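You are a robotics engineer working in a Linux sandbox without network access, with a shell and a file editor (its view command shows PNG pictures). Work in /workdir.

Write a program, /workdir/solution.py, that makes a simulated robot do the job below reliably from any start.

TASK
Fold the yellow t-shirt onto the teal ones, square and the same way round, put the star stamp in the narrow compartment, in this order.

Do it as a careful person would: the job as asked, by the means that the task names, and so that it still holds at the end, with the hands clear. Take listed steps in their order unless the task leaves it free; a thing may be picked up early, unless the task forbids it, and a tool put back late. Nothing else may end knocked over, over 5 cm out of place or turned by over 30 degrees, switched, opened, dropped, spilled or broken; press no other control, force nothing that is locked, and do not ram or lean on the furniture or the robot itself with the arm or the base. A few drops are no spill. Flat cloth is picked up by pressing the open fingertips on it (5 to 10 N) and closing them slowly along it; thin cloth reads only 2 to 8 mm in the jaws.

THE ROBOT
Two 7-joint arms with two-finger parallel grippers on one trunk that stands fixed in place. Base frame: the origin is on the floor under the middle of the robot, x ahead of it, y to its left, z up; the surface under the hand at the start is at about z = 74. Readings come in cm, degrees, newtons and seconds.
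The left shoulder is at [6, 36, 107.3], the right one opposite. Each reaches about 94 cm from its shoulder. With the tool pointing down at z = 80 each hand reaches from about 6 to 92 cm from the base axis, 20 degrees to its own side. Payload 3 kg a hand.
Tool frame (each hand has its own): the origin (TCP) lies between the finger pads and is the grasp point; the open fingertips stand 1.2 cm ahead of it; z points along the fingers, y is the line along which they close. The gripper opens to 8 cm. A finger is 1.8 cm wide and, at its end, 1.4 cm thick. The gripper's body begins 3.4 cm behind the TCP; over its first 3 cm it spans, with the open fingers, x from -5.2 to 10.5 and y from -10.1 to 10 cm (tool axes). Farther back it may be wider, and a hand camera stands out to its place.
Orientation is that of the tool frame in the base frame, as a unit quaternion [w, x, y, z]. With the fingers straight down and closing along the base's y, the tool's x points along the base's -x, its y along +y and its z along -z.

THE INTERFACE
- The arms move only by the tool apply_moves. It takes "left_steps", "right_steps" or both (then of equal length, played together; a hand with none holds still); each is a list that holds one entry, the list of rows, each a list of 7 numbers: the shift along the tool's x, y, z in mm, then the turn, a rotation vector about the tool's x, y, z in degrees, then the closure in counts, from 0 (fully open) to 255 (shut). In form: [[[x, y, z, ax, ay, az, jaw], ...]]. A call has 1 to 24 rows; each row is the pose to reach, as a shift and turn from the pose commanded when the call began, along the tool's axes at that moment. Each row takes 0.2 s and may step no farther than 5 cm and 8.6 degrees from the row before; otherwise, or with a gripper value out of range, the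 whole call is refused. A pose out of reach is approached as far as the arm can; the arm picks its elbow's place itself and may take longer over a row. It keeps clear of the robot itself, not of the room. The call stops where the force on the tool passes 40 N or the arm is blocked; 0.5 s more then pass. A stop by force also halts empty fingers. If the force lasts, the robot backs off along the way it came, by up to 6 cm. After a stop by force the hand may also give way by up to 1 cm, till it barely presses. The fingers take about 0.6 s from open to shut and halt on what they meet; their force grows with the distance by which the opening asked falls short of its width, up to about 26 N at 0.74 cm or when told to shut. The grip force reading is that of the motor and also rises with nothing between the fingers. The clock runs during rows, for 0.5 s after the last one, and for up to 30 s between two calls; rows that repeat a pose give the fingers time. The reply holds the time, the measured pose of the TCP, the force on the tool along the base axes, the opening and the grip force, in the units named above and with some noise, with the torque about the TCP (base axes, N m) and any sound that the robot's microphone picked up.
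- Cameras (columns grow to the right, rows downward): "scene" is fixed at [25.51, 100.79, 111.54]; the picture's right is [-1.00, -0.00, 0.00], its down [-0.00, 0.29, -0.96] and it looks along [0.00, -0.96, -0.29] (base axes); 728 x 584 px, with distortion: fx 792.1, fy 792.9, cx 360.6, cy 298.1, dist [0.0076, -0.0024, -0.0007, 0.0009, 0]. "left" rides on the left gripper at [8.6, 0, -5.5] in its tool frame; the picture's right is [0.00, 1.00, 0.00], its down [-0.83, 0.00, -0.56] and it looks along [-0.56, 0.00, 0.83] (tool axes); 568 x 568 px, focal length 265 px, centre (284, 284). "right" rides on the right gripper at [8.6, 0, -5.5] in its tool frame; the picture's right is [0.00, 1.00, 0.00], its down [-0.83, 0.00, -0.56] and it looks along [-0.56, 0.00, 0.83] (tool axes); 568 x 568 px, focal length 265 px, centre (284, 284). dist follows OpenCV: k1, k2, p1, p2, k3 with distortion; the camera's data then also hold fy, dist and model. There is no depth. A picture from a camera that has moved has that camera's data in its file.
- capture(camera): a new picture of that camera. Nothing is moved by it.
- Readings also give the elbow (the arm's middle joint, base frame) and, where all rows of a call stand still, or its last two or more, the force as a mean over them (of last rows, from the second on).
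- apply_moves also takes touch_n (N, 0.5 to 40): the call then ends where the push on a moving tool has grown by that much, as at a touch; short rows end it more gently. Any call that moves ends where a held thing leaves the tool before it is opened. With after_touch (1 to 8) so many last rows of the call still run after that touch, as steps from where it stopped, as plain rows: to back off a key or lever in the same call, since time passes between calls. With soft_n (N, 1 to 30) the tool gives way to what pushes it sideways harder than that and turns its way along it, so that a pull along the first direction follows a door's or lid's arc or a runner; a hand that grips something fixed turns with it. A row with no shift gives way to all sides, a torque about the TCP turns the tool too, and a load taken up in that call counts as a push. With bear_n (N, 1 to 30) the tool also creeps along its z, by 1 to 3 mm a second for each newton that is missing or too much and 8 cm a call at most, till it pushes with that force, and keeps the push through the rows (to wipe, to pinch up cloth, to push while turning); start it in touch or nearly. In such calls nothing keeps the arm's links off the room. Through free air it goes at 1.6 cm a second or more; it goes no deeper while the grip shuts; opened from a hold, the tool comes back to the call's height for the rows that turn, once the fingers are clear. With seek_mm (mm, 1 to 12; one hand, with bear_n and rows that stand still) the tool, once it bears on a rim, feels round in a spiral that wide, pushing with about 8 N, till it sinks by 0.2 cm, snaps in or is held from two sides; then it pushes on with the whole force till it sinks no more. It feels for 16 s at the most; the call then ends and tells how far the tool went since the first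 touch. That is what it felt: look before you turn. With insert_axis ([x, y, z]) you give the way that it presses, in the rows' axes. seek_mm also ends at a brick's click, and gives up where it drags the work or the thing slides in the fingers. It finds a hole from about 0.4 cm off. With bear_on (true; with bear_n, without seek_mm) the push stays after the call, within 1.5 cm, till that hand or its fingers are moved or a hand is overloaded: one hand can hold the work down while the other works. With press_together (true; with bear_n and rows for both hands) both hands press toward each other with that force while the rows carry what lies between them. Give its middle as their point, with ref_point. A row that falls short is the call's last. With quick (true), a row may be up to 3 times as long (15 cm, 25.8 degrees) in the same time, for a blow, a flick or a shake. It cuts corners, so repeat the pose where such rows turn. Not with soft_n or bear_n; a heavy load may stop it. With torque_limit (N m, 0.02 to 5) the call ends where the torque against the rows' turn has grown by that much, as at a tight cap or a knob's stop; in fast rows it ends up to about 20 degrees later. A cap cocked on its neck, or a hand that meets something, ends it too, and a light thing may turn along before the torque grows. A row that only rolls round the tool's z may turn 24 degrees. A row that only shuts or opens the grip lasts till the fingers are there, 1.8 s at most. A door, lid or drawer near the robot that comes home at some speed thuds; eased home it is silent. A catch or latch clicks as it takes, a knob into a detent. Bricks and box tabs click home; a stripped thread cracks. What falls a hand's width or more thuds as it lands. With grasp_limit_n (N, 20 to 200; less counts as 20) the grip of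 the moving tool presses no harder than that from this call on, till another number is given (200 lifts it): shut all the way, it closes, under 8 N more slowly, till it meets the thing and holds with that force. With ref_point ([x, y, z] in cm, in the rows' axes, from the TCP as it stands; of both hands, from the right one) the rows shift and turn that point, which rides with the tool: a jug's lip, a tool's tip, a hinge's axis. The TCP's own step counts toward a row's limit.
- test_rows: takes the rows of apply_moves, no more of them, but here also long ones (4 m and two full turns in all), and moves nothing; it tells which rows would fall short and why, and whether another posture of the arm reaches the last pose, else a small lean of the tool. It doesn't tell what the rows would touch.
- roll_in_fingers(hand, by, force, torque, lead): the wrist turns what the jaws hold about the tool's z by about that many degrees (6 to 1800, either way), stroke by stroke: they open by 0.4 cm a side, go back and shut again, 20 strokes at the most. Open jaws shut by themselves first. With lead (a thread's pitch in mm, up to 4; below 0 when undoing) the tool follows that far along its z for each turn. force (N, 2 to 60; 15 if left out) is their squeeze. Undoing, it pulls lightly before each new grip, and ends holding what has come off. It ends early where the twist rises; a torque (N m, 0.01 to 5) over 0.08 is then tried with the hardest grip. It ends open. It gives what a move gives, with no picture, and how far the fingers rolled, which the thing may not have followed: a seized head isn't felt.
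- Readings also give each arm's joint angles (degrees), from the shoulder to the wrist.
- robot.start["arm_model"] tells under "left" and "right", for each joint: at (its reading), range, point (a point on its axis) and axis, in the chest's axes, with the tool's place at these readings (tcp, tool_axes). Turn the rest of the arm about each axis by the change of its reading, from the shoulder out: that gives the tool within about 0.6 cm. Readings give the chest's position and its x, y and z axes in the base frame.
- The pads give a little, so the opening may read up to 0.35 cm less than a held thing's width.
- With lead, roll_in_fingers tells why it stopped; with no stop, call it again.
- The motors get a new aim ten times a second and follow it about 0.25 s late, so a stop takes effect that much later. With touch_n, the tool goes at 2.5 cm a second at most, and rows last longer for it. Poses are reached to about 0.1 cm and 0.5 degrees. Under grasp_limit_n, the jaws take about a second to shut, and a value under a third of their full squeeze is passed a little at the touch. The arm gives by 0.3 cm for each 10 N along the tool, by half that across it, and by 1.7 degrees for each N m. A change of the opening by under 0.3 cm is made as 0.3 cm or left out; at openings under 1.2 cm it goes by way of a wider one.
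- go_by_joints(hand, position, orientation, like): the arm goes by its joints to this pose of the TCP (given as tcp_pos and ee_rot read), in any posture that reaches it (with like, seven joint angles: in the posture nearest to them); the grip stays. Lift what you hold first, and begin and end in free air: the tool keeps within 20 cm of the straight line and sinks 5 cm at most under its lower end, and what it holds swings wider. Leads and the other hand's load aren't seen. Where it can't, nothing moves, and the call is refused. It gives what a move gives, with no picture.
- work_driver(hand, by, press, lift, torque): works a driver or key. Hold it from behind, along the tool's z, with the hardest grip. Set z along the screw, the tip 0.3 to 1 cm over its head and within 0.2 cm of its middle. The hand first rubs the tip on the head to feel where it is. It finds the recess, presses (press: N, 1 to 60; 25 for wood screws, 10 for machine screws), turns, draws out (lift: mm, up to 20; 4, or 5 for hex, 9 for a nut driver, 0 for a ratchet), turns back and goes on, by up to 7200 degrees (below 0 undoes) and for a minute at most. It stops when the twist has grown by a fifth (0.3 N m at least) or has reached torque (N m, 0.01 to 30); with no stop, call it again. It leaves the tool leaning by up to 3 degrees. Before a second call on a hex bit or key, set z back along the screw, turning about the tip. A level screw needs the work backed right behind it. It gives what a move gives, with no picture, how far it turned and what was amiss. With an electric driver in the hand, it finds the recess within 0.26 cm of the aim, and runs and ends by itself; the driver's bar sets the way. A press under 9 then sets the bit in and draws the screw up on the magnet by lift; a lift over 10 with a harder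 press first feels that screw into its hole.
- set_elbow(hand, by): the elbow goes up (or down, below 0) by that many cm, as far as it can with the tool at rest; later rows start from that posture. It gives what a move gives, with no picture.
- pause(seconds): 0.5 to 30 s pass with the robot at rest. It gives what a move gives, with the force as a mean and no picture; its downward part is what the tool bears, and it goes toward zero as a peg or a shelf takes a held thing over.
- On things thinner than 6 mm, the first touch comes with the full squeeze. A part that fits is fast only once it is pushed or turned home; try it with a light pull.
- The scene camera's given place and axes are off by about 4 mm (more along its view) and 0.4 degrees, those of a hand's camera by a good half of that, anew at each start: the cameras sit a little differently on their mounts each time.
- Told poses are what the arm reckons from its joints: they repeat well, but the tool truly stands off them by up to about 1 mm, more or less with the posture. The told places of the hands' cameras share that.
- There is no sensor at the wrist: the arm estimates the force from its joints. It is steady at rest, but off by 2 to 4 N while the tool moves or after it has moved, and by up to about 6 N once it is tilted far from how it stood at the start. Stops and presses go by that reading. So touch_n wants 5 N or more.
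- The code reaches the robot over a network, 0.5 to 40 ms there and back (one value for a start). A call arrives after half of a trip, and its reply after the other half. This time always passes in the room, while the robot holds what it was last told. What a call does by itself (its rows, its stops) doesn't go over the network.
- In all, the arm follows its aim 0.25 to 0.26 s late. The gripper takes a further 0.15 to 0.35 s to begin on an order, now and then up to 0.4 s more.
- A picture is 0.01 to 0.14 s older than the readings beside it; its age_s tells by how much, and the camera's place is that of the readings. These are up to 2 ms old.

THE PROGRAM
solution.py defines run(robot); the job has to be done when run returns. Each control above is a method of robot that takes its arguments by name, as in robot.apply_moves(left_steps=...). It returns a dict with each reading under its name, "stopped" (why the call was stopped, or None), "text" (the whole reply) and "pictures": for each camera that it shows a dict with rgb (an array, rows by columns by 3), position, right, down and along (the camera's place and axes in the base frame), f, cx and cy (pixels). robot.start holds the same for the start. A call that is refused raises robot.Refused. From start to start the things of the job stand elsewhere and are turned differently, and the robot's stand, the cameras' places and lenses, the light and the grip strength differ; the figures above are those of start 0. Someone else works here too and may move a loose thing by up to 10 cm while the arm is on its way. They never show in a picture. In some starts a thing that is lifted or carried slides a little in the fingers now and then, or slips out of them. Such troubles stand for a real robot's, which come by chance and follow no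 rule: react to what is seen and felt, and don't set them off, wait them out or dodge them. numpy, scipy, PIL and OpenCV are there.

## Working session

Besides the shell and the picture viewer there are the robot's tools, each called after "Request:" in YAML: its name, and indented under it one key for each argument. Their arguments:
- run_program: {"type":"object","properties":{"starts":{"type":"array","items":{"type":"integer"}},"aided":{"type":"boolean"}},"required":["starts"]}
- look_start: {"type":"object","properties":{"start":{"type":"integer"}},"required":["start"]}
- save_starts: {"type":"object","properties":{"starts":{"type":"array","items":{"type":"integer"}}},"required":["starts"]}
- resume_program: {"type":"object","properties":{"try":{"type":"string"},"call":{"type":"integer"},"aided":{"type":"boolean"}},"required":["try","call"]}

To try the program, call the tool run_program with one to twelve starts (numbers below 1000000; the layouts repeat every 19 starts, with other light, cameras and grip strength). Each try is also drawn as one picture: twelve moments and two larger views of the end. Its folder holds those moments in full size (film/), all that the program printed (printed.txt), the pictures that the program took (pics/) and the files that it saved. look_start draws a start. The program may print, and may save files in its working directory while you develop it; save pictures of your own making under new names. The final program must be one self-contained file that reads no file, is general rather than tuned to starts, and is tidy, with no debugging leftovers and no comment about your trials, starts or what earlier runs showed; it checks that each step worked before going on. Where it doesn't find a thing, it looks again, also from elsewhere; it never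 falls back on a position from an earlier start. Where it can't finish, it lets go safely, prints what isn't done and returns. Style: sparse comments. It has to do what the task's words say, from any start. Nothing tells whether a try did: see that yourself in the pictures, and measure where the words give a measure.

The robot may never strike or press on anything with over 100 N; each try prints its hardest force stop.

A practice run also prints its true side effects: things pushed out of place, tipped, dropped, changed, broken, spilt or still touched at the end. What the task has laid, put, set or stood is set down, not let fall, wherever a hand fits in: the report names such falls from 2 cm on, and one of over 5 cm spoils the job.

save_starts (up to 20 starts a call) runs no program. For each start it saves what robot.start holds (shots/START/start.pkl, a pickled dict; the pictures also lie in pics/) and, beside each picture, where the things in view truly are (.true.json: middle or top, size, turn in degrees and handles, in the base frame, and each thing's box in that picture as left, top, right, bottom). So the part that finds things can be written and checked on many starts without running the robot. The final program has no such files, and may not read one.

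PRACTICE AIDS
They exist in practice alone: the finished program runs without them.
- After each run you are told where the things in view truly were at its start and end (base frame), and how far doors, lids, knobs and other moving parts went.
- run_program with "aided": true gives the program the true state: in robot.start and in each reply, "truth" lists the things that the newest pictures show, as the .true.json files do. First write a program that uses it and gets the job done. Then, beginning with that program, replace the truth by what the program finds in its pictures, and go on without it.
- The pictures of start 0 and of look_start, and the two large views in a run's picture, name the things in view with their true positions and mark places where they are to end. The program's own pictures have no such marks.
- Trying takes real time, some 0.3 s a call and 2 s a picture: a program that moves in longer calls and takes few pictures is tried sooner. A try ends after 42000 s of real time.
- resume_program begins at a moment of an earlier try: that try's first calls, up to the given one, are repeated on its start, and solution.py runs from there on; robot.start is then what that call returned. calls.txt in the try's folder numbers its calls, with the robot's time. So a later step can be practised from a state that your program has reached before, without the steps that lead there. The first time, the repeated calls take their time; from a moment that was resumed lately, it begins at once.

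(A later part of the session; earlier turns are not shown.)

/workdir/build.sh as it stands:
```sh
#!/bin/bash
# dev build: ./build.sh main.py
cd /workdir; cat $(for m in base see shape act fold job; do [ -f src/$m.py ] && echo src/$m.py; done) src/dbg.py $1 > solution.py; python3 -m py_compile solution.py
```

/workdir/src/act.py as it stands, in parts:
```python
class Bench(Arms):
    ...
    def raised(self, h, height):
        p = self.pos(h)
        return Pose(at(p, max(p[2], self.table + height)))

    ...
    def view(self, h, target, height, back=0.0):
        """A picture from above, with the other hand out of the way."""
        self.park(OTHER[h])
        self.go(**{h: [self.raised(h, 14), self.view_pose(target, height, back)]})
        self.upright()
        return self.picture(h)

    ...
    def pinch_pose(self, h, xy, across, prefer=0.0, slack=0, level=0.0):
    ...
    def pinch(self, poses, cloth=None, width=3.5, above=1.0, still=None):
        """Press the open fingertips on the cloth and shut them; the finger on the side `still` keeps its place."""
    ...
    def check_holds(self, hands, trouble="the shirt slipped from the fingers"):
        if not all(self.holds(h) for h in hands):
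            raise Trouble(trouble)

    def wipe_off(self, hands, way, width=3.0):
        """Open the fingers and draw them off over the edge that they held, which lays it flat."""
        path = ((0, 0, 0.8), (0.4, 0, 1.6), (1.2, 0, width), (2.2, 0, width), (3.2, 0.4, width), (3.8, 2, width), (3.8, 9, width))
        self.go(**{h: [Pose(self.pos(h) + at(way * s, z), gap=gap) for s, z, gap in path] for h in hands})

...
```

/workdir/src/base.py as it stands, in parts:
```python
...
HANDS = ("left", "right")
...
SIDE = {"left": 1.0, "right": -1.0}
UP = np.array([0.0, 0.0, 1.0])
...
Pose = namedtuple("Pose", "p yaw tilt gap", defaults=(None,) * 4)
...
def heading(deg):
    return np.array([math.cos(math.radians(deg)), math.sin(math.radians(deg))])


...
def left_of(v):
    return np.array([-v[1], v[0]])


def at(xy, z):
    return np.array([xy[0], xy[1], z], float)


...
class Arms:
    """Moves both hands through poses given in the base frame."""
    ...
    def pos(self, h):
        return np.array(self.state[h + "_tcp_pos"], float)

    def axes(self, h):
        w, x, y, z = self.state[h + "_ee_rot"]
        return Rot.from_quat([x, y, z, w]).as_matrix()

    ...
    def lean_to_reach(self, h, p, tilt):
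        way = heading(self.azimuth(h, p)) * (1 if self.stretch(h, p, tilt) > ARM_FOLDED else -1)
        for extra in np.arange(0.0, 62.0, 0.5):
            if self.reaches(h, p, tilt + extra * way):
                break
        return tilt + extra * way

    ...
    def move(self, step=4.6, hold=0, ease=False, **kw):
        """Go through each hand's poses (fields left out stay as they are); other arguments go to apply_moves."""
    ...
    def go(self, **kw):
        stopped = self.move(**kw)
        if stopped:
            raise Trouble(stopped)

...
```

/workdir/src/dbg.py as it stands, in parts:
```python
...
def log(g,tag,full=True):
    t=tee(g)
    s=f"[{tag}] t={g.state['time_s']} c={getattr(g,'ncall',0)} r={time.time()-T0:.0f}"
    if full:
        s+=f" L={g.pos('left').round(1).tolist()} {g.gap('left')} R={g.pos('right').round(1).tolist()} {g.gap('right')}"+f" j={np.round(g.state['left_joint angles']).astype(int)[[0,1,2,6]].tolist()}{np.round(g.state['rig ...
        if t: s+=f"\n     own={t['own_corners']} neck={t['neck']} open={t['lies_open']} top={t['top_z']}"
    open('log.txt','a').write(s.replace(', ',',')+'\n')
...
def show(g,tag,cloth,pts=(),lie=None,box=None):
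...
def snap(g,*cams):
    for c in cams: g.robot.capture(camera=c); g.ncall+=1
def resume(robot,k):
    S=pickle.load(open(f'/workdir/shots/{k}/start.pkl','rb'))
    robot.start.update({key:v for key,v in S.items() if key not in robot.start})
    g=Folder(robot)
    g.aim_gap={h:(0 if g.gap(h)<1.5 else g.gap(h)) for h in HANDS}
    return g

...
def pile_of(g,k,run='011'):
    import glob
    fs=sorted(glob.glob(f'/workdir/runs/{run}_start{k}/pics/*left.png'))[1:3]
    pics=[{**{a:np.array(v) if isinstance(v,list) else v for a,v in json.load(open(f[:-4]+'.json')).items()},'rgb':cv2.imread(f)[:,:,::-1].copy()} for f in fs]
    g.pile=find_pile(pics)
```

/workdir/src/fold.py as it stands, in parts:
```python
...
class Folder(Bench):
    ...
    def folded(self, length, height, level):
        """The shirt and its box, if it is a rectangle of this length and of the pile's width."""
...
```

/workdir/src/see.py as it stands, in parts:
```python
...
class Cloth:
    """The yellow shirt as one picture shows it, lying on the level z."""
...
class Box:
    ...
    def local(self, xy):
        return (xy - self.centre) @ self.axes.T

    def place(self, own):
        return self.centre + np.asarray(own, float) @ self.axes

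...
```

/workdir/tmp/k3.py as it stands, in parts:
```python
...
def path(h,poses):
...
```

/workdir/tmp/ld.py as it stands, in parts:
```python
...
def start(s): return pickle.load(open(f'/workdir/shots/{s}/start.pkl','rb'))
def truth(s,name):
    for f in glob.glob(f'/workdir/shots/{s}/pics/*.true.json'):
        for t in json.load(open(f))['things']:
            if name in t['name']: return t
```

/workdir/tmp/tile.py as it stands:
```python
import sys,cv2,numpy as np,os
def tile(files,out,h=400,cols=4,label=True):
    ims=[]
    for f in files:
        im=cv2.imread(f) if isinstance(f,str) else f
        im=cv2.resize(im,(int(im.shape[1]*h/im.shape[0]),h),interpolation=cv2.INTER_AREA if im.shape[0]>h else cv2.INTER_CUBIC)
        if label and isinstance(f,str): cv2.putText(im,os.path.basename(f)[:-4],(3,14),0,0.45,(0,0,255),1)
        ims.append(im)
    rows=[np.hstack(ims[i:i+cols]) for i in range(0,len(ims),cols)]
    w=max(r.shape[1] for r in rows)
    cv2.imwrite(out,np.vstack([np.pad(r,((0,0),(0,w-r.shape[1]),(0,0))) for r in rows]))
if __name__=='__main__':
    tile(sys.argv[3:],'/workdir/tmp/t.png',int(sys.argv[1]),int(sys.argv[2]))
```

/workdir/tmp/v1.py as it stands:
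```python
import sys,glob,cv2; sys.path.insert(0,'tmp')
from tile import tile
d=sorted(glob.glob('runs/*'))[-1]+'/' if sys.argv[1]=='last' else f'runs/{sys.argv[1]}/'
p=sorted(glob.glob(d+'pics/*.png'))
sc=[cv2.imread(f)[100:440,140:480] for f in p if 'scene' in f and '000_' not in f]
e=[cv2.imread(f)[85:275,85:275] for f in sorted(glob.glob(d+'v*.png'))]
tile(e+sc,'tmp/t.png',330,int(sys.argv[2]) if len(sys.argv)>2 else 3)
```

View /workdir/tmp/t.png

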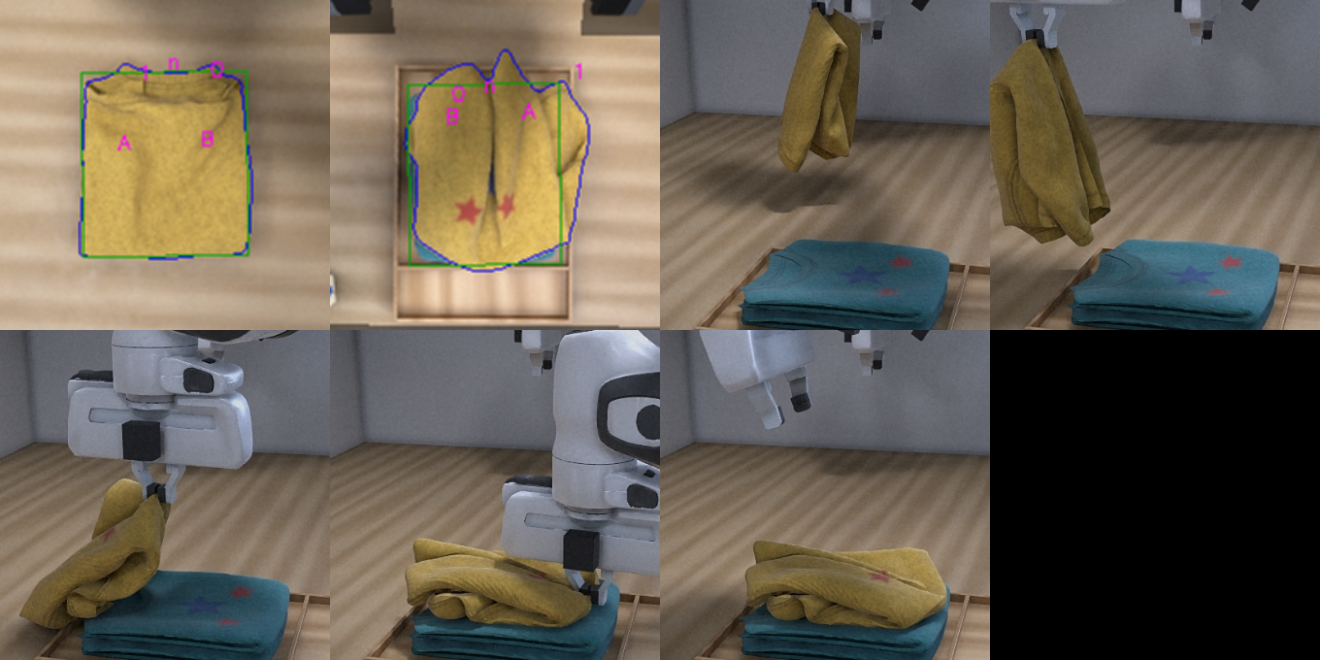

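```bash
cd /workdir; grep -n "pinched" runs/015_start3/log.txt runs/014_start3/log.txt | cut -c1-150; sed -n 95,106p runs/016_start3/calls.txt | cut -c1-150; python3 - <<'E'
import cv2,numpy as np
a=cv2.imread('runs/016_start3/pics/131_right.png')[60:360,134:434]
b=cv2.imread('runs/016_start3/pics/133_left.png')
c=cv2.imread('runs/016_start3/pics/128_scene.png')[180:330,0:300]
cv2.imwrite('tmp/t.png',np.hstack([cv2.resize(a,(600,600),interpolation=cv2.INTER_CUBIC),cv2.resize(b,(600,600))]))
E
```

```text
runs/015_start3/log.txt:7:[pinched] t=220.5 c=11 r=278 L=[63.1,-12.2,75.6] 0.66 R=[60.0,-46.0,96.1] 7.98 j=[29,64,17,-44][2,8,-13,-12]
runs/014_start3/log.txt:6:[pinched] t=179.6 c=9 r=1036 L=[37.2,-4.4,75.6] 0.27 R=[36.8,-19.7,75.5] 0.3 j=[15,36,31,-6][31,19,1,-75]
runs/014_start3/log.txt:23:[pinched] t=229.8 c=31 r=1262 L=[63.2,-12.2,75.6] 0.62 R=[60.0,-45.9,96.0] 8.0 j=[29,65,17,-43][-4,8,-7,-11]
95 219.3 s apply_moves
96 219.3 s capture
97 223.5 s apply_moves
98 223.5 s capture
99 226.1 s apply_moves
100 230.2 s apply_moves
101 230.2 s capture
102 234.7 s apply_moves
103 234.7 s capture
104 235.9 s apply_moves
105 239.6 s apply_moves
106 243.0 s apply_moves
```

View /workdir/tmp/t.png

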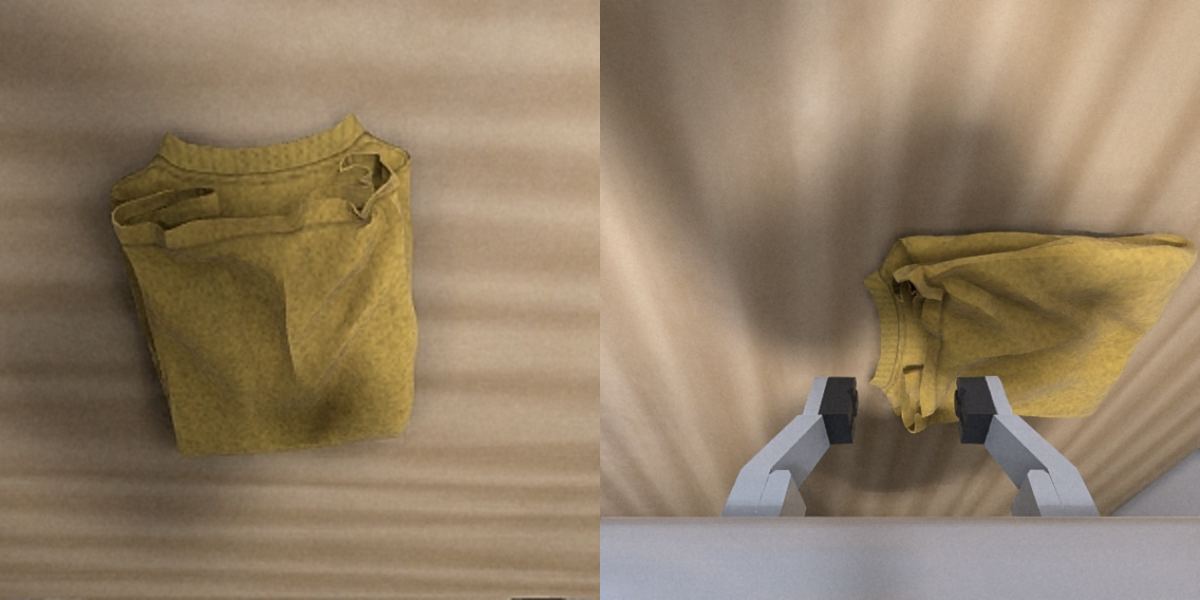

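```bash
cd /workdir && cat > tmp/e11.py <<'E'


def stack2(self):
    cloth, packet = self.folded(self.pile_length, 36, 0.5)
    along, end = packet.axes[0], packet.end(-1)
    width = 4.2
    poses = {}
    for h in HANDS:
        y = SIDE[h] * 6.3
        edge = np.median(packet.own[(np.abs(packet.own[:, 1] - y) < 0.9) & (packet.own[:, 0] < 0), 0])
        q = self.pinch_pose(h, packet.place([edge + 0.8 + width / 2, y]), along, packet.turn - 90 * SIDE[h], level=0.3)
        poses[h] = q._replace(tilt=q.tilt + 4 * along - 8 * SIDE[h] * packet.axes[1])
        log(self, f"{h} edge {edge:.2f} {poses[h]}", False)
    self.pinch(poses, cloth, width=width, above=3.0, still=along)
    held = {h: packet.local(self.pos(h)[:2]) for h in HANDS}
    grip = np.mean([own[0] for own in held.values()])
    hang = packet.end(1) - grip
    def lift(steps):
        self.go(**{h: [Pose(at(packet.place([grip + back * hang, held[h][1]]), self.table + 2 + up * hang), tilt=-8 * SIDE[h] * packet.axes[1])
                  for back, up in steps] for h in HANDS}, step=3.5, hold=2)
        log(self, "lifted"); snap(self, "scene")
    lift(((0.02, 0.1), (0.15, 0.35)))
    lift(((0.5, 0.8), (0.7, 1.1), (0.7, 1.5)))
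    self.check_holds(HANDS)
    pile = self.pile
    foot = (pile.end(1) + pile.end(-1) - (packet.end(1) - end)) / 2
    self.go(**{h: Pose(at(pile.place([foot - 0.5, held[h][1]]), pile.top + hang + 7), pile.turn - 90 * SIDE[h], -8 * SIDE[h] * pile.axes[1]) for h in HANDS}, ease=True, hold=5)
    log(self, "over pile"); snap(self, "scene")
    self.check_holds(HANDS)
    for steps in (((-0.03, 1.0), (0.05, 0.87), (0.42, 0.62)), ((0.86, 0.22), (1.0, 0.0))):
        self.go(**{h: [Pose(at(pile.place([foot + ahead * hang, held[h][1]]), pile.top + 2.6 + up * hang))
                  for ahead, up in steps] for h in HANDS}, step=2.5, hold=1)
        log(self, "stacked"); snap(self, "scene")
    self.wipe_off(HANDS, pile.axes[0])


def run(robot):
    g = resume(robot,3); g.near,g.wall=24.6,-69.4; pile_of(g,3); g.spot=np.array([73,-14.])
    try:
        stack2(g)
        cloth=Cloth(g.view('left',g.pile.centre,34),g.pile.top+0.8); show(g,'end',cloth,box=g.pile); snap(g,'scene'); log(g,'end')
    except Trouble as e:
        log(g, "TROUBLE " + str(e)); print("TROUBLE", e)
E
./build.sh tmp/e11.py
```

```text
(no output)
```

Request:
resume_program:
  try: "016_start3"
  call: 100
  aided: true

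```text
start 3: the program ran to its end; ended at 275 s after 23 calls; force stops 0; side effects: none; picture: runs/018_start3/film.png
truly, at the start (base frame, cm): yellow t-shirt middle [63.2, -49.6, 76.2], its own corners (two of the hem, then the upper outer ends) [[58.2, -52.0, 74.3], [63.6, -49.0, 74.2], [66.6, -55.7, 74.1], [58.6, -38.2, 74.2]], the middle of its top edge [67.7, -46.0, 74.2], 22% lying open; star stamp middle [32.0, 45.9, 77.1], turned -84.0 degrees; narrow compartment top [31.7, 24.3, 74.5], turned -91.0 degrees; folded teal t-shirt middle [47.6, 23.9, 77.6], turned -90.0 degrees; folded teal t-shirt middle [48.3, 23.9, 75.5], turned -91.0 degrees; shirt tray middle [44.5, 24.1, 74.8], turned -91.0 degrees
truly, at the end (base frame, cm): yellow t-shirt middle [45.7, 22.0, 80.3], its own corners (two of the hem, then the upper outer ends) [[55.9, 30.0, 80.1], [58.2, 20.9, 80.2], [45.3, 20.2, 82.8], [50.2, 21.6, 79.8]], the middle of its top edge [46.3, 13.2, 79.7], 30% lying open; star stamp middle [32.0, 45.9, 77.1], turned -84.0 degrees; narrow compartment top [31.7, 24.3, 74.5], turned -91.0 degrees; folded teal t-shirt middle [47.6, 23.9, 77.6], turned -90.0 degrees; folded teal t-shirt middle [48.3, 23.9, 75.5], turned -91.0 degrees; shirt tray middle [44.5, 24.1, 74.8], turned -91.0 degrees
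```

```bash
cd /workdir && cat runs/018_start3/log.txt | cut -c1-220 && python3 tmp/v1.py last 4
```

```text
[box [ 73.6 -14. ] 6.9 [22.5 19.1] ends -12.3 11.6 bulge 1.1 dent 1.0] t=231.3 c=2 r=367 L=[60.0,46.0,95.8] 8.0 R=[66.6,-14.0,105.3] 7.98 j=[-4,8,-6,-11][1,16,22,26]
     own=[[62.8,-9.4,74.7],[64.5,-17.9,74.8],[70.7,-9.8,75.0],[72.3,-19.1,75.5]] neck=[62.4,-14.5,74.2] open=0.28 top=77.8
[left edge -11.70 Pose(p=array([64.11316364,-8.75128869,75.7       ]),yaw=np.float64(-83.12871131794202),tilt=array([ 4.92838444,-7.46398197]),gap=None)] t=231.3 c=2 r=367
[right edge -11.03 Pose(p=array([ 66.28420219,-21.1808232 , 75.7       ]),yaw=np.float64(96.87128868205798),tilt=array([3.01415491,8.42109673]),gap=None)] t=231.3 c=2 r=367
   (hover mismatch 0.0)
[touch left z=76.14 f=-0.3] t=241.1 c=6 r=415
[touch right z=75.98 f=3.0] t=245.0 c=7 r=463
[pinched] t=248.1 c=8 r=507 L=[66.4,-8.7,76.1] 0.66 R=[68.4,-20.9,76.0] 0.69 j=[25,58,14,-40][-14,47,26,-72]
     own=[[66.3,-9.3,74.8],[66.7,-19.1,75.4],[71.1,-9.8,75.0],[72.5,-19.2,75.1]] neck=[63.1,-14.4,74.2] open=0.27 top=77.7
[lifted] t=249.6 c=9 r=528 L=[69.2,-8.4,81.8] 0.46 R=[70.8,-20.6,81.9] 0.62 j=[22,58,17,-45][-15,45,30,-75]
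     own=[[69.1,-9.0,80.5],[69.3,-18.7,81.4],[71.3,-9.7,75.5],[73.1,-19.0,76.4]] neck=[64.3,-14.5,78.0] open=0.25 top=83.1
[lifted] t=252.4 c=11 r=564 L=[79.2,-7.2,102.7] 0.46 R=[80.4,-19.3,102.8] 0.62 j=[19,52,19,-51][-7,48,31,-78]
     own=[[79.4,-8.0,101.6],[78.9,-17.4,102.3],[75.6,-17.3,90.8],[81.4,-17.3,95.9]] neck=[80.2,-24.4,92.6] open=0.13 top=104.0
[over pile] t=257.6 c=13 r=616 L=[34.9,30.0,102.1] 0.45 R=[35.1,17.7,102.3] 0.62 j=[-4,-47,12,-95][13,15,50,-23]
     own=[[34.7,29.4,100.9],[33.7,19.8,101.8],[30.5,20.0,90.3],[36.2,19.8,95.3]] neck=[34.3,12.6,92.1] open=0.13 top=103.5
[stacked] t=260.0 c=15 r=646 L=[43.1,30.2,91.2] 0.45 R=[43.2,17.8,91.2] 0.62 j=[-5,-13,13,-99][18,33,39,-23]
     own=[[42.9,29.7,89.9],[41.8,19.7,90.7],[34.4,19.5,82.4],[41.1,21.1,84.3]] neck=[38.4,12.3,82.1] open=0.19 top=92.4
[stacked] t=262.4 c=17 r=686 L=[53.3,30.4,80.4] 0.46 R=[53.6,18.1,80.7] 0.74 j=[-5,19,11,-98][23,53,30,-29]
     own=[[53.1,29.8,79.2],[52.5,20.2,80.8],[42.8,20.3,82.9],[47.7,21.7,80.0]] neck=[43.8,13.1,79.7] open=0.28 top=83.8
[end] t=274.4 c=23 r=763 L=[53.7,24.2,100.1] 8.0 R=[59.9,-46.0,95.8] 8.0 j=[6,5,7,11][-21,8,10,-9]
     own=[[55.9,30.0,80.1],[58.2,20.9,80.2],[45.3,20.2,82.8],[50.2,21.6,79.8]] neck=[46.3,13.2,79.7] open=0.3 top=83.8
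```

View /workdir/tmp/t.png

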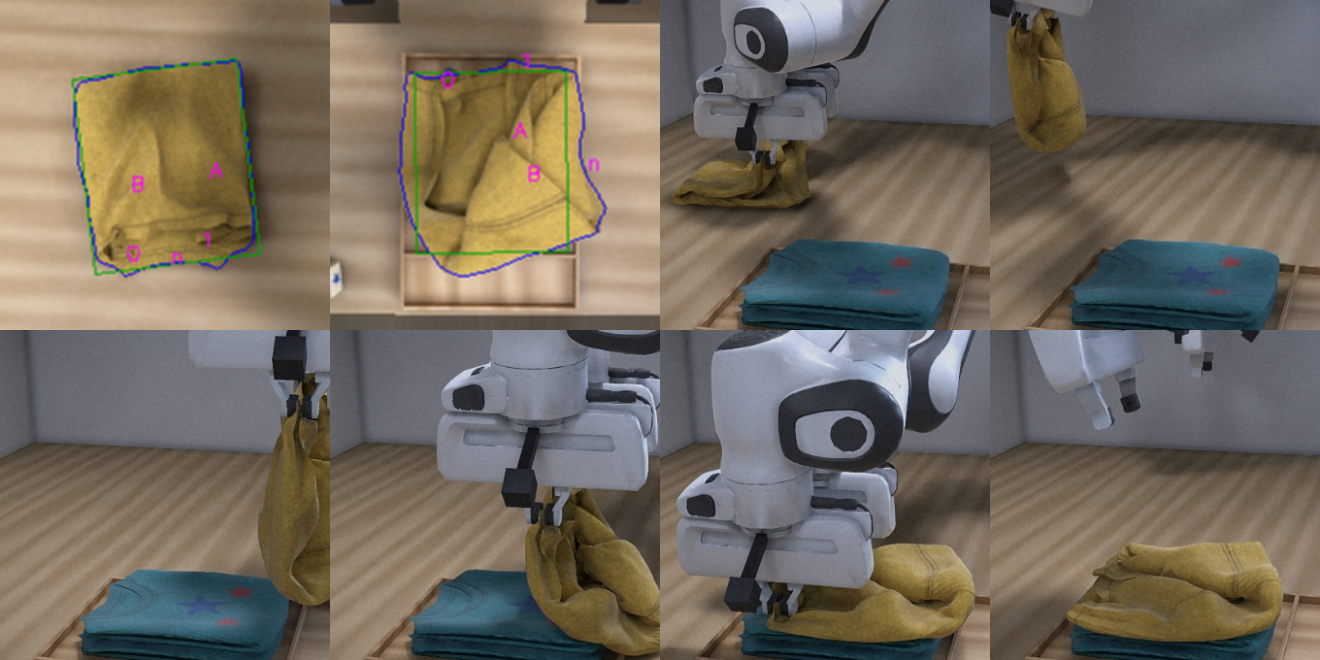

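```bash
cd /workdir; cat tmp/ld.py tmp/fake.py; cat > tmp/c9.py <<'E'
from ld import *
class R: pass
for s in range(19):
    r=R(); r.start=start(s); g=Arms(r)
    t=truth(s,'tray'); a=t['yaw']+90; d=heading(a); te=np.array(truth(s,'teal')['centre'][:2])
    out=[]
    for ahead in (11.4,13,14.5):
        p=at(te+ahead*d-7*left_of(d),98.5)
        tl=g.lean_to_reach('right',p,np.zeros(2)); out.append((round(np.linalg.norm(p[:2]-g.shoulder['right'][:2]),1),round(np.linalg.norm(tl))))
    p=at(te-9*d+7*left_of(d),80.5); tl=g.lean_to_reach('left',p,np.zeros(2))
    p2=at(te-13*d+7*left_of(d),82.5); tl2=g.lean_to_reach('left',p2,np.zeros(2))
    print(s,round(a),out,'left near',p.round(),tl.round(),tl2.round())
E
cd tmp && python3 c9.py
```

```text
import sys,json,pickle,glob,os
sys.path.insert(0,'/workdir/tmp')
from tile import tile
exec(''.join(open(f'/workdir/src/{n}.py').read() for n in os.environ.get('MODS','base see').split()))
def load(png):
    p=json.load(open(png[:-4]+'.json'))
    p={k:np.array(v) if isinstance(v,list) else v for k,v in p.items()}
    p['rgb']=cv2.imread(png)[:,:,::-1].copy()
    return p
def start(s): return pickle.load(open(f'/workdir/shots/{s}/start.pkl','rb'))
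def truth(s,name):
    for f in glob.glob(f'/workdir/shots/{s}/pics/*.true.json'):
        for t in json.load(open(f))['things']:
            if name in t['name']: return t
"""kinematic dry-run robot: checks row limits and IK reach; pictures come from a callback"""
import numpy as np, pickle, kin
from scipy.spatial.transform import Rotation as Rot
class Fake:
    class Refused(Exception): pass
    def __init__(s,k=0,verbose=True):
        s.start=pickle.load(open(f'/workdir/shots/{k}/start.pkl','rb')); s.st=dict(s.start); s.t=0; s.v=verbose
        s.q={h:np.array(s.start[h+'_joint angles']) for h in('left','right')}
    def apply_moves(s,**kw):
        for h in('left','right'):
            if h+'_steps' not in kw: continue
            rows=np.array(kw[h+'_steps'][0]); assert len(rows)<=24
            p0=np.array(s.st[h+'_tcp_pos']); w,x,y,z=s.st[h+'_ee_rot']; R0=Rot.from_quat([x,y,z,w])
            said=False;pp,Rp=p0,R0;k=3 if kw.get('quick') else 1
            for i,r in enumerate(rows):
                p=p0+R0.apply(r[:3]/10);R=R0*Rot.from_rotvec(r[3:6],degrees=True)
                assert np.linalg.norm(p-pp)<=5*k and np.degrees((Rp.inv()*R).magnitude())<=8.6*k,(h,i,np.linalg.norm(p-pp),np.degrees((Rp.inv()*R).magnitude()))
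                pp,Rp=p,R
                q0=s.q[h].copy(); q0[2]*=0.7; s.q[h],e,a=kin.ik(h,p,R.as_matrix(),q0)
                if (e>0.5 or a>2) and s.v and not said: said=True; print(round(s.t),'  short',h,p.round(0),round(e,1),round(a,1),s.q[h].round(0))
            x,y,z,w=R.as_quat(); s.st[h+'_tcp_pos']=p.tolist(); s.st[h+'_ee_rot']=[w,x,y,z]; s.st[h+'_finger_gap']=max(0.2,8*(1-rows[-1][6]/255))
        s.t+=len(rows)*0.2+0.5; s.st['time_s']=round(s.t,1)
        return dict(s.st,stopped=None)
    def pause(s,seconds): return dict(s.st)
    def capture(s,camera): return dict(s.st)
0 0 [(np.float64(76.8), 0), (np.float64(78.0), 2), (np.float64(79.2), 4)] left near [44. 28. 80.] [0. 0.] [0. 0.]
1 -16 [(np.float64(75.3), 0), (np.float64(76.2), 0), (np.float64(77.1), 0)] left near [48. 31. 80.] [0. 0.] [0. 0.]
2 -19 [(np.float64(65.4), 0), (np.float64(66.3), 0), (np.float64(67.2), 0)] left near [44. 22. 80.] [0. 0.] [0. 0.]
3 -1 [(np.float64(74.7), 0), (np.float64(75.8), 0), (np.float64(76.9), 0)] left near [39. 31. 80.] [0. 0.] [-9.  2.]
4 18 [(np.float64(84.7), 20), (np.float64(86.2), 25), (np.float64(87.6), 31)] left near [49. 24. 80.] [0. 0.] [0. 0.]
5 18 [(np.float64(79.7), 6), (np.float64(81.2), 10), (np.float64(82.5), 14)] left near [39. 27. 80.] [0. 0.] [-5.  2.]
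6 3 [(np.float64(77.6), 0), (np.float64(79.0), 4), (np.float64(80.3), 8)] left near [49. 20. 80.] [0. 0.] [0. 0.]
7 -1 [(np.float64(74.0), 0), (np.float64(75.2), 0), (np.float64(76.4), 0)] left near [43. 25. 80.] [0. 0.] [0. 0.]
8 -7 [(np.float64(73.4), 0), (np.float64(74.6), 0), (np.float64(75.7), 0)] left near [47. 24. 80.] [0. 0.] [0. 0.]
9 -5 [(np.float64(88.4), 34), (np.float64(89.5), 38), (np.float64(90.6), 45)] left near [54. 37. 80.] [0. 0.] [0. 0.]
10 -4 [(np.float64(88.8), 35), (np.float64(89.9), 40), (np.float64(91.0), 48)] left near [55. 36. 80.] [0. 0.] [0. 0.]
11 -8 [(np.float64(67.5), 0), (np.float64(68.7), 0), (np.float64(69.7), 0)] left near [41. 23. 80.] [0. 0.] [0. 0.]
12 -5 [(np.float64(84.5), 20), (np.float64(85.7), 24), (np.float64(86.8), 27)] left near [52. 34. 80.] [0. 0.] [0. 0.]
13 -4 [(np.float64(79.1), 4), (np.float64(80.3), 8), (np.float64(81.4), 10)] left near [49. 28. 80.] [0. 0.] [0. 0.]
14 -9 [(np.float64(83.3), 16), (np.float64(84.3), 19), (np.float64(85.3), 22)] left near [50. 36. 80.] [0. 0.] [0. 0.]
15 14 [(np.float64(81.7), 11), (np.float64(83.1), 15), (np.float64(84.4), 20)] left near [44. 27. 80.] [0. 0.] [0. 0.]
16 6 [(np.float64(84.8), 20), (np.float64(86.2), 25), (np.float64(87.5), 30)] left near [54. 25. 80.] [0. 0.] [0. 0.]
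17 11 [(np.float64(75.8), 0), (np.float64(77.2), 0), (np.float64(78.5), 2)] left near [38. 26. 80.] [0. 0.] [-7.  3.]
18 -4 [(np.float64(79.8), 6), (np.float64(80.8), 9), (np.float64(81.8), 12)] left near [41. 38. 80.] [0. 0.] [-5. -0.]
```

```bash
cd /workdir && cat > tmp/e12.py <<'E'


def turn_round(self):
    cloth, packet = self.folded(self.pile_length, 36, 1.0)
    along = packet.axes[0]
    pose = self.pinch_pose("right", packet.place([packet.end(-1) + 0.9, 0]), heading(packet.turn + 15), packet.turn - 75)
    self.pinch({"right": pose}, cloth, above=2.0, still=along)
    radius = 16.0
    pivot = self.pos("right")[:2] + radius * along
    pivot -= along * max(0.0, pivot[0] - max(self.near + 12, 52))
    z = self.pos("right")[2] + 0.7
    turns = np.linspace(0, 175 - packet.turn, 13)
    self.go(right=[Pose(at(pivot - radius * heading(packet.turn + a), z), pose.yaw + a) for a in turns], step=3.0)
    log(self, "spun")
    self.wipe_off(["right"], heading(0))
    self.spot = pivot + 8 * heading(0)


def stack4(self):
    cloth, packet = self.folded(self.pile_length, 36, 1.0)
    along, fold = packet.axes[0], packet.size[0] / 2
    poses = {h: self.pinch_pose(h, packet.place([fold - 0.9, SIDE[h] * 7.5]), along, packet.turn - 90 * SIDE[h], level=0.3) for h in HANDS}
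    self.pinch(poses, cloth, above=2.0, still=-along)
    held = {h: packet.local(self.pos(h)[:2]) for h in HANDS}
    grip = np.mean([own[0] for own in held.values()])
    hang = grip - packet.end(-1)
    self.go(**{h: [Pose(at(packet.place([grip - back * hang, held[h][1]]), self.table + 2 + up * hang), tilt=[0, 0])
                  for back, up in ((0.0, 0.1), (0.1, 0.45), (0.4, 0.85), (0.5, 1.15), (0.5, 1.5))] for h in HANDS}, step=3.5, hold=2)
    log(self, "lifted"); snap(self, "scene")
    self.check_holds(HANDS)
    pile = self.pile
    far = (pile.end(1) + pile.end(-1) + fold - packet.end(-1)) / 2
    self.go(**{h: Pose(at(pile.place([far + 1.5, held[h][1]]), pile.top + hang + 7), pile.turn - 90 * SIDE[h]) for h in HANDS}, ease=True, hold=3)
    log(self, "over pile"); snap(self, "scene")
    self.check_holds(HANDS)
    for steps in (((-0.08, 0.97), (0.12, 0.87), (0.42, 0.62)), ((0.8, 0.24), (0.92, 0.06), (1.0, 0.0))):
        self.go(**{h: [Pose(at(pile.place([far - back * hang, held[h][1]]), pile.top + 2.6 + up * hang), tilt=[0, 0])
                  for back, up in steps] for h in HANDS}, step=2.5, hold=1)
        log(self, "stacked"); snap(self, "scene")
    self.wipe_off(HANDS, -pile.axes[0])


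def run(robot):
    g = resume(robot,3); g.near,g.wall=24.6,-69.4; pile_of(g,3); g.spot=np.array([57,-12.])
    try:
        turn_round(g)
        stack4(g)
        cloth=Cloth(g.view('left',g.pile.centre,34),g.pile.top+0.8); show(g,'end',cloth,box=g.pile); snap(g,'scene'); log(g,'end')
    except Trouble as e:
        log(g, "TROUBLE " + str(e)); print("TROUBLE", e)
E
./build.sh tmp/e12.py
```

```text
(no output)
```

Request:
resume_program:
  try: "014_start3"
  call: 84
  aided: true

```text
start 3: the program ran to its end; ended at 280 s after 35 calls; force stops 0; side effects: none; picture: runs/019_start3/film.png
truly, at the start (base frame, cm): yellow t-shirt middle [63.2, -49.6, 76.2], its own corners (two of the hem, then the upper outer ends) [[58.2, -52.0, 74.3], [63.6, -49.0, 74.2], [66.6, -55.7, 74.1], [58.6, -38.2, 74.2]], the middle of its top edge [67.7, -46.0, 74.2], 22% lying open; star stamp middle [32.0, 45.9, 77.1], turned -84.0 degrees; narrow compartment top [31.7, 24.3, 74.5], turned -91.0 degrees; folded teal t-shirt middle [47.6, 23.9, 77.6], turned -90.0 degrees; folded teal t-shirt middle [48.3, 23.9, 75.5], turned -91.0 degrees; shirt tray middle [44.5, 24.1, 74.8], turned -91.0 degrees
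truly, at the end (base frame, cm): yellow t-shirt middle [44.7, 24.7, 79.5], its own corners (two of the hem, then the upper outer ends) [[52.2, 33.0, 74.7], [52.6, 15.4, 79.1], [50.4, 28.1, 79.8], [47.2, 21.6, 79.3]], the middle of its top edge [57.1, 26.2, 78.8], 30% lying open; star stamp middle [32.0, 45.9, 77.1], turned -84.0 degrees; narrow compartment top [34.3, 22.9, 74.5], turned -90.0 degrees; folded teal t-shirt middle [50.2, 22.7, 77.6], turned -89.0 degrees; folded teal t-shirt middle [50.9, 22.8, 75.5], turned -90.0 degrees; shirt tray middle [47.1, 22.9, 74.8], turned -90.0 degrees
```

```bash
cd /workdir && cat runs/019_start3/log.txt | cut -c1-220 && python3 tmp/v1.py last 4
```

```text
[upright left [-69.9,17.1,61.0,124.9,-20.1,48.6,3.6] -> [-4.6,8.5,-5.9,125.5,0.9,46.3,-11.0]] t=204.0 c=3 r=79
[upright right [46.6,30.1,-33.0,86.3,20.2,86.5,10.0] -> [20.7,26.5,-0.1,86.5,6.1,84.3,18.9]] t=205.6 c=4 r=81
[box [ 56.7 -12.2] 0.5 [21.3 19. ] ends -10.9 11.6 bulge 1.0 dent 1.0] t=205.6 c=5 r=82 L=[60.0,45.9,95.9] 8.0 R=[63.6,-12.0,102.2] 7.98 j=[-5,9,-6,-11][21,26,0,19]
     own=[[66.8,-17.4,74.8],[66.3,-9.2,75.2],[58.9,-16.3,75.0],[58.5,-6.7,75.4]] neck=[67.6,-12.4,74.2] open=0.28 top=78.0
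   (hover mismatch 0.0)
[touch right z=75.84 f=1.7] t=212.7 c=9 r=122
[pinched] t=215.3 c=10 r=170 L=[60.0,46.0,95.9] 8.0 R=[48.4,-11.8,75.7] 0.75 j=[-5,9,-6,-11][34,28,-3,99]
     own=[[66.8,-17.4,74.8],[66.3,-8.9,74.9],[59.0,-16.3,75.0],[58.6,-6.6,75.4]] neck=[67.6,-12.4,74.2] open=0.27 top=78.0
[spun] t=224.7 c=12 r=288 L=[60.0,46.0,95.9] 8.0 R=[67.9,-13.1,76.2] 0.37 j=[-5,9,-6,-11][-6,51,28,-59]
     own=[[49.3,-7.3,74.7],[49.4,-15.9,74.8],[56.9,-8.9,75.0],[56.9,-18.4,75.5]] neck=[48.1,-12.1,74.2] open=0.27 top=77.7
[box [ 59.  -13.4] -2.1 [21.6 18.7] ends -11.9 11.4 bulge 1.1 dent 1.1] t=231.3 c=15 r=314 L=[60.0,46.0,95.9] 8.0 R=[64.4,-11.8,102.6] 7.97 j=[-5,9,-6,-11][3,26,22,25]
     own=[[49.4,-7.2,74.7],[49.6,-15.9,74.8],[57.0,-8.9,75.0],[57.1,-18.3,75.5]] neck=[48.1,-12.1,74.2] open=0.28 top=77.8
   (hover mismatch 0.8)
[touch left z=76.18 f=0.8] t=239.9 c=19 r=354
[touch right z=76.20 f=4.7] t=242.5 c=20 r=379
[pinched] t=245.0 c=21 r=406 L=[67.7,-6.3,76.0] 0.83 R=[67.1,-21.2,76.1] 0.77 j=[24,62,15,-50][-11,46,25,-55]
     own=[[49.6,-6.9,74.7],[49.6,-16.0,74.7],[57.0,-8.8,75.0],[57.0,-18.3,75.5]] neck=[48.2,-12.0,74.2] open=0.27 top=77.9
[lifted] t=248.8 c=22 r=436 L=[57.5,-6.0,105.7] 0.42 R=[56.9,-20.8,106.0] 0.59 j=[6,27,41,-42][-25,-3,41,-73]
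     own=[[55.5,-3.8,85.9],[55.5,-22.0,86.1],[58.0,-10.2,89.4],[55.4,-17.5,90.7]] neck=[57.7,-13.2,82.3] open=0.1 top=105.9
[over pile] t=253.1 c=24 r=464 L=[60.2,31.8,105.0] 0.42 R=[60.4,16.8,104.9] 0.59 j=[-79,8,86,-78][23,50,40,-35]
     own=[[58.2,34.1,85.1],[59.1,15.6,84.9],[60.8,27.1,88.1],[58.8,20.4,89.8]] neck=[61.0,25.0,81.4] open=0.09 top=104.9
[stacked] t=255.7 c=26 r=487 L=[50.3,31.6,92.7] 0.42 R=[50.5,16.8,92.6] 0.59 j=[-100,14,103,-68][16,42,42,-23]
     own=[[52.6,34.5,74.7],[57.5,15.2,77.8],[56.0,27.2,79.0],[51.7,21.1,79.6]] neck=[61.0,25.2,75.8] open=0.2 top=92.6
[stacked] t=258.9 c=28 r=551 L=[38.5,31.6,80.5] 0.42 R=[38.3,16.6,80.6] 0.35 j=[-50,9,47,-53][22,43,37,-8]
     own=[[52.9,33.3,74.7],[53.7,15.0,79.2],[51.6,28.0,79.8],[48.5,21.6,79.6]] neck=[58.1,26.1,78.8] open=0.3 top=82.3
[upright left [-113.1,-8.9,124.1,120.2,10.7,73.0,5.5] -> [6.3,5.1,6.5,120.4,3.3,72.1,11.5]] t=279.4 c=33 r=708
[end] t=279.4 c=35 r=709 L=[53.7,24.1,100.1] 8.0 R=[60.0,-46.0,96.0] 8.0 j=[6,5,6,12][-34,9,24,-7]
     own=[[52.2,33.0,74.7],[52.6,15.4,79.1],[50.4,28.1,79.8],[47.2,21.6,79.3]] neck=[57.1,26.2,78.8] open=0.3 top=82.2
```

View /workdir/tmp/t.png

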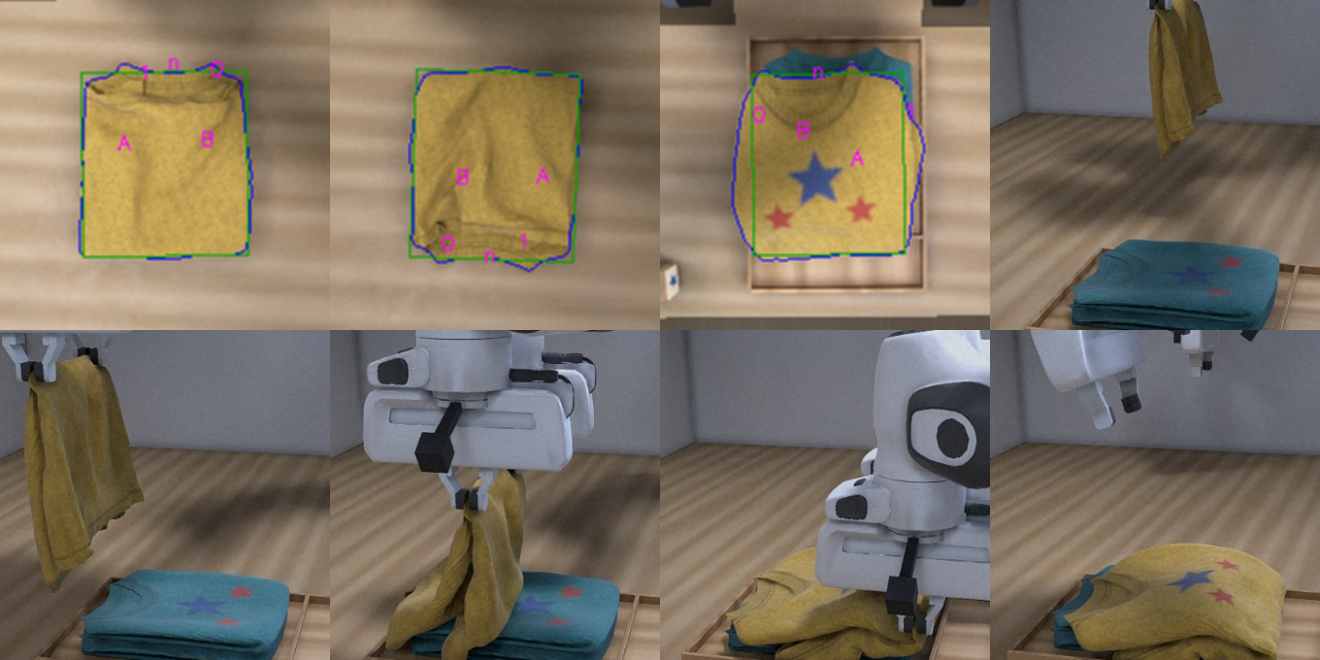

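```bash
cd /workdir; ls runs/019_start3/pics runs/019_start3/film; tail -22 runs/019_start3/calls.txt; python3 - <<'E'
import cv2,glob,sys
sys.path.insert(0,'tmp')
from tile import tile
fs=[f for f in sorted(glob.glob('runs/019_start3/pics/*scene.png'))][-4:]
tile([cv2.imread(f)[280:500,0:400] for f in fs],'tmp/t.png',330,2)
E
```

```text
runs/019_start3/film:
00_186s.png
01_198s.png
02_209s.png
03_220s.png
04_235s.png
05_249s.png
06_253s.png
07_256s.png
08_259s.png
09_275s.png
10_280s.png
11_280s.png

runs/019_start3/pics:
118_right.json
118_right.png
121_right.json
121_right.png
130_right.json
130_right.png
133_left.json
133_left.png
140_scene.json
140_scene.png
142_scene.json
142_scene.png
144_scene.json
144_scene.png
146_scene.json
146_scene.png
152_left.json
152_left.png
153_scene.json
153_scene.png
98 231.3 s apply_moves
99 231.3 s capture
100 235.0 s apply_moves
101 235.1 s capture
102 236.9 s apply_moves
103 239.9 s apply_moves
104 242.5 s apply_moves
105 245.0 s apply_moves
106 248.8 s apply_moves
107 248.9 s capture
108 253.1 s apply_moves
109 253.1 s capture
110 255.7 s apply_moves
111 255.7 s capture
112 258.9 s apply_moves
113 258.9 s capture
114 268.1 s apply_moves
115 271.9 s apply_moves
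116 275.2 s apply_moves
117 279.4 s go_by_joints
118 279.4 s capture
119 279.6 s capture
```

View /workdir/tmp/t.png

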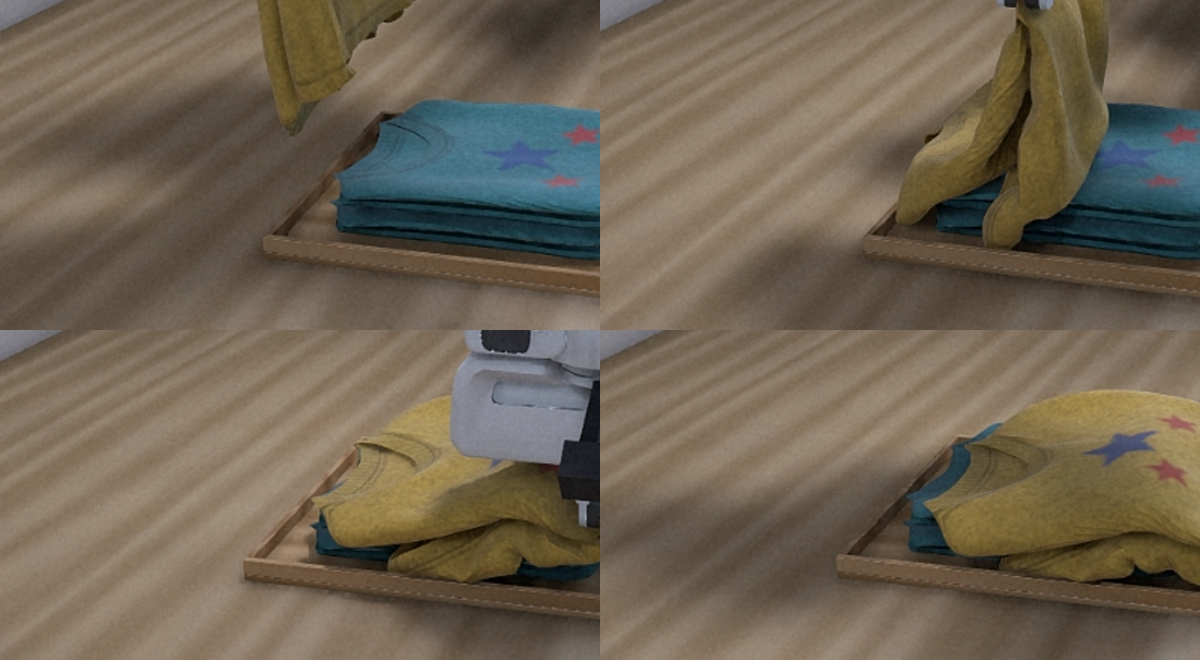

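```bash
cd /workdir && cat > tmp/e13.py <<'E'


def test(self, settings):
    cloth, packet = self.folded(self.pile_length, 36, 0.5)
    along, end = packet.axes[0], packet.end(1)
    poses = {}
    for h in HANDS:
        y, inset, width, t0, t1 = settings[h]
        edge = np.median(packet.own[(np.abs(packet.own[:, 1] - y) < 0.9) & (packet.own[:, 0] > 0), 0])
        q = self.pinch_pose(h, packet.place([edge - inset - width / 2, y]), along, packet.turn - 90 * SIDE[h], level=0.3)
        poses[h] = q._replace(tilt=-t0 * along - 8 * SIDE[h] * packet.axes[1], gap=width)
    self.go(**{h: [self.raised(h, 10), q._replace(p=q.p + 10 * UP)] for h, q in poses.items()})
    self.go(**{h: Pose(q.p + 1.6 * UP) for h, q in poses.items()})
    for h, q in poses.items():
        self.move(**{h: Pose(q.p - 1.0 * UP)}, step=0.2, touch_n=6)
        log(self, f"touch {h} z={self.pos(h)[2]:.2f} f={self.state[h + '_force']} t={self.state[h + '_torque']}", False)
    snap(self, 'left', 'right')
    ways = {}
    for h in HANDS:
        y, inset, width, t0, t1 = settings[h]
        ways[h] = [Pose(self.pos(h) - at(k * along * width / 2, 0), gap=(1 - k) * width, tilt=poses[h].tilt - k * (t1 - t0) * along) for k in (0, 0, 0, 0.15, 0.3, 0.45, 0.6, 0.8, 1)]
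    self.move(**ways, hold=2, bear_n=9)
    log(self, f"pinched {self.state['left_torque']} {self.state['right_torque']}")
    snap(self, 'left', 'right')
    self.go(**{h: Pose(self.pos(h) + at(-3 * along, 11)) for h in HANDS}, step=3, hold=2)
    log(self, "lifted"); snap(self, 'left', 'right', 'scene')


def run(robot):
    g = resume(robot,3); g.near,g.wall=24.6,-69.4; pile_of(g,3); g.spot=np.array([57,-12.])
    try:
        test(g, SETTINGS)
    except Trouble as e:
        log(g, "TROUBLE " + str(e)); print("TROUBLE", e)
SETTINGS = {"left": (6.3, 3.8, 4.0, 0, 0), "right": (-6.3, 0.9, 4.4, 7, 14)}
E
./build.sh tmp/e13.py
cat > tmp/v2.py <<'E'
import sys,glob,cv2; sys.path.insert(0,'tmp')
from tile import tile
d=sorted(glob.glob('runs/*'))[-1]+'/' if sys.argv[1]=='last' else f'runs/{sys.argv[1]}/'
p=sorted(glob.glob(d+'pics/*.png'))[int(sys.argv[2]):]
tile([cv2.imread(f)[130:350,180:400] if 'scene' in f and len(sys.argv)<5 else cv2.imread(f)[190:470,144:424] for f in p],'tmp/t.png',340,int(sys.argv[3]))
E
```

```text
(no output)
```

Request:
resume_program:
  try: "014_start3"
  call: 84
  aided: true

```text
start 3: the program ran to its end; ended at 221 s after 18 calls; force stops 0; side effects: tee is still touched; picture: runs/020_start3/film.png
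truly, at the start (base frame, cm): yellow t-shirt middle [63.2, -49.6, 76.2], its own corners (two of the hem, then the upper outer ends) [[58.2, -52.0, 74.3], [63.6, -49.0, 74.2], [66.6, -55.7, 74.1], [58.6, -38.2, 74.2]], the middle of its top edge [67.7, -46.0, 74.2], 22% lying open; star stamp middle [32.0, 45.9, 77.1], turned -84.0 degrees; narrow compartment top [31.7, 24.3, 74.5], turned -91.0 degrees; folded teal t-shirt middle [47.6, 23.9, 77.6], turned -90.0 degrees; folded teal t-shirt middle [48.3, 23.9, 75.5], turned -91.0 degrees; shirt tray middle [44.5, 24.1, 74.8], turned -91.0 degrees
truly, at the end (base frame, cm): yellow t-shirt middle [54.9, -11.7, 77.2], its own corners (two of the hem, then the upper outer ends) [[60.0, -17.5, 85.2], [61.0, -4.6, 80.0], [58.1, -16.4, 75.1], [58.1, -6.6, 75.5]], the middle of its top edge [66.8, -12.4, 74.2], 27% lying open; star stamp middle [32.0, 45.9, 77.1], turned -84.0 degrees; narrow compartment top [31.7, 24.3, 74.5], turned -91.0 degrees; folded teal t-shirt middle [47.6, 23.9, 77.6], turned -90.0 degrees; folded teal t-shirt middle [48.3, 23.9, 75.5], turned -91.0 degrees; shirt tray middle [44.5, 24.1, 74.8], turned -91.0 degrees
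```

```bash
cd /workdir && tail -n +5 runs/020_start3/log.txt | cut -c1-220 && python3 - <<'E'
import cv2,glob,sys
sys.path.insert(0,'tmp')
from tile import tile
p=sorted(glob.glob('runs/020_start3/pics/*.png'))[-7:]
tile([cv2.imread(f)[130:350,60:280] if 'scene' in f else cv2.imread(f)[190:470,144:424] for f in p],'tmp/t.png',340,4)
E
```

```text
[touch left z=76.31 f=[0.0,1.5,1.9] t=[-0.07,0.11,-0.13]] t=213.3 c=8 r=136
[touch right z=75.98 f=[1.2,-0.7,2.8] t=[0.15,0.32,0.06]] t=215.9 c=9 r=171
[pinched [0.27,0.17,-0.12] [0.13,0.34,-0.07]] t=218.7 c=12 r=215 L=[59.6,-6.1,76.2] 0.37 R=[62.6,-18.5,76.0] 0.67 j=[22,49,16,-48][2,42,13,-80]
     own=[[63.2,-17.5,74.5],[65.1,-8.8,75.1],[58.5,-16.3,75.0],[58.2,-6.9,74.4]] neck=[66.7,-12.4,74.5] open=0.27 top=77.6
[lifted] t=220.6 c=15 r=238 L=[56.4,-6.2,86.6] 0.35 R=[59.5,-18.5,86.7] 0.61 j=[19,34,21,-47][0,26,16,-79]
     own=[[59.9,-17.4,85.2],[61.0,-4.6,80.0],[58.1,-16.4,75.1],[58.1,-6.6,75.5]] neck=[66.8,-12.4,74.2] open=0.27 top=87.5
```

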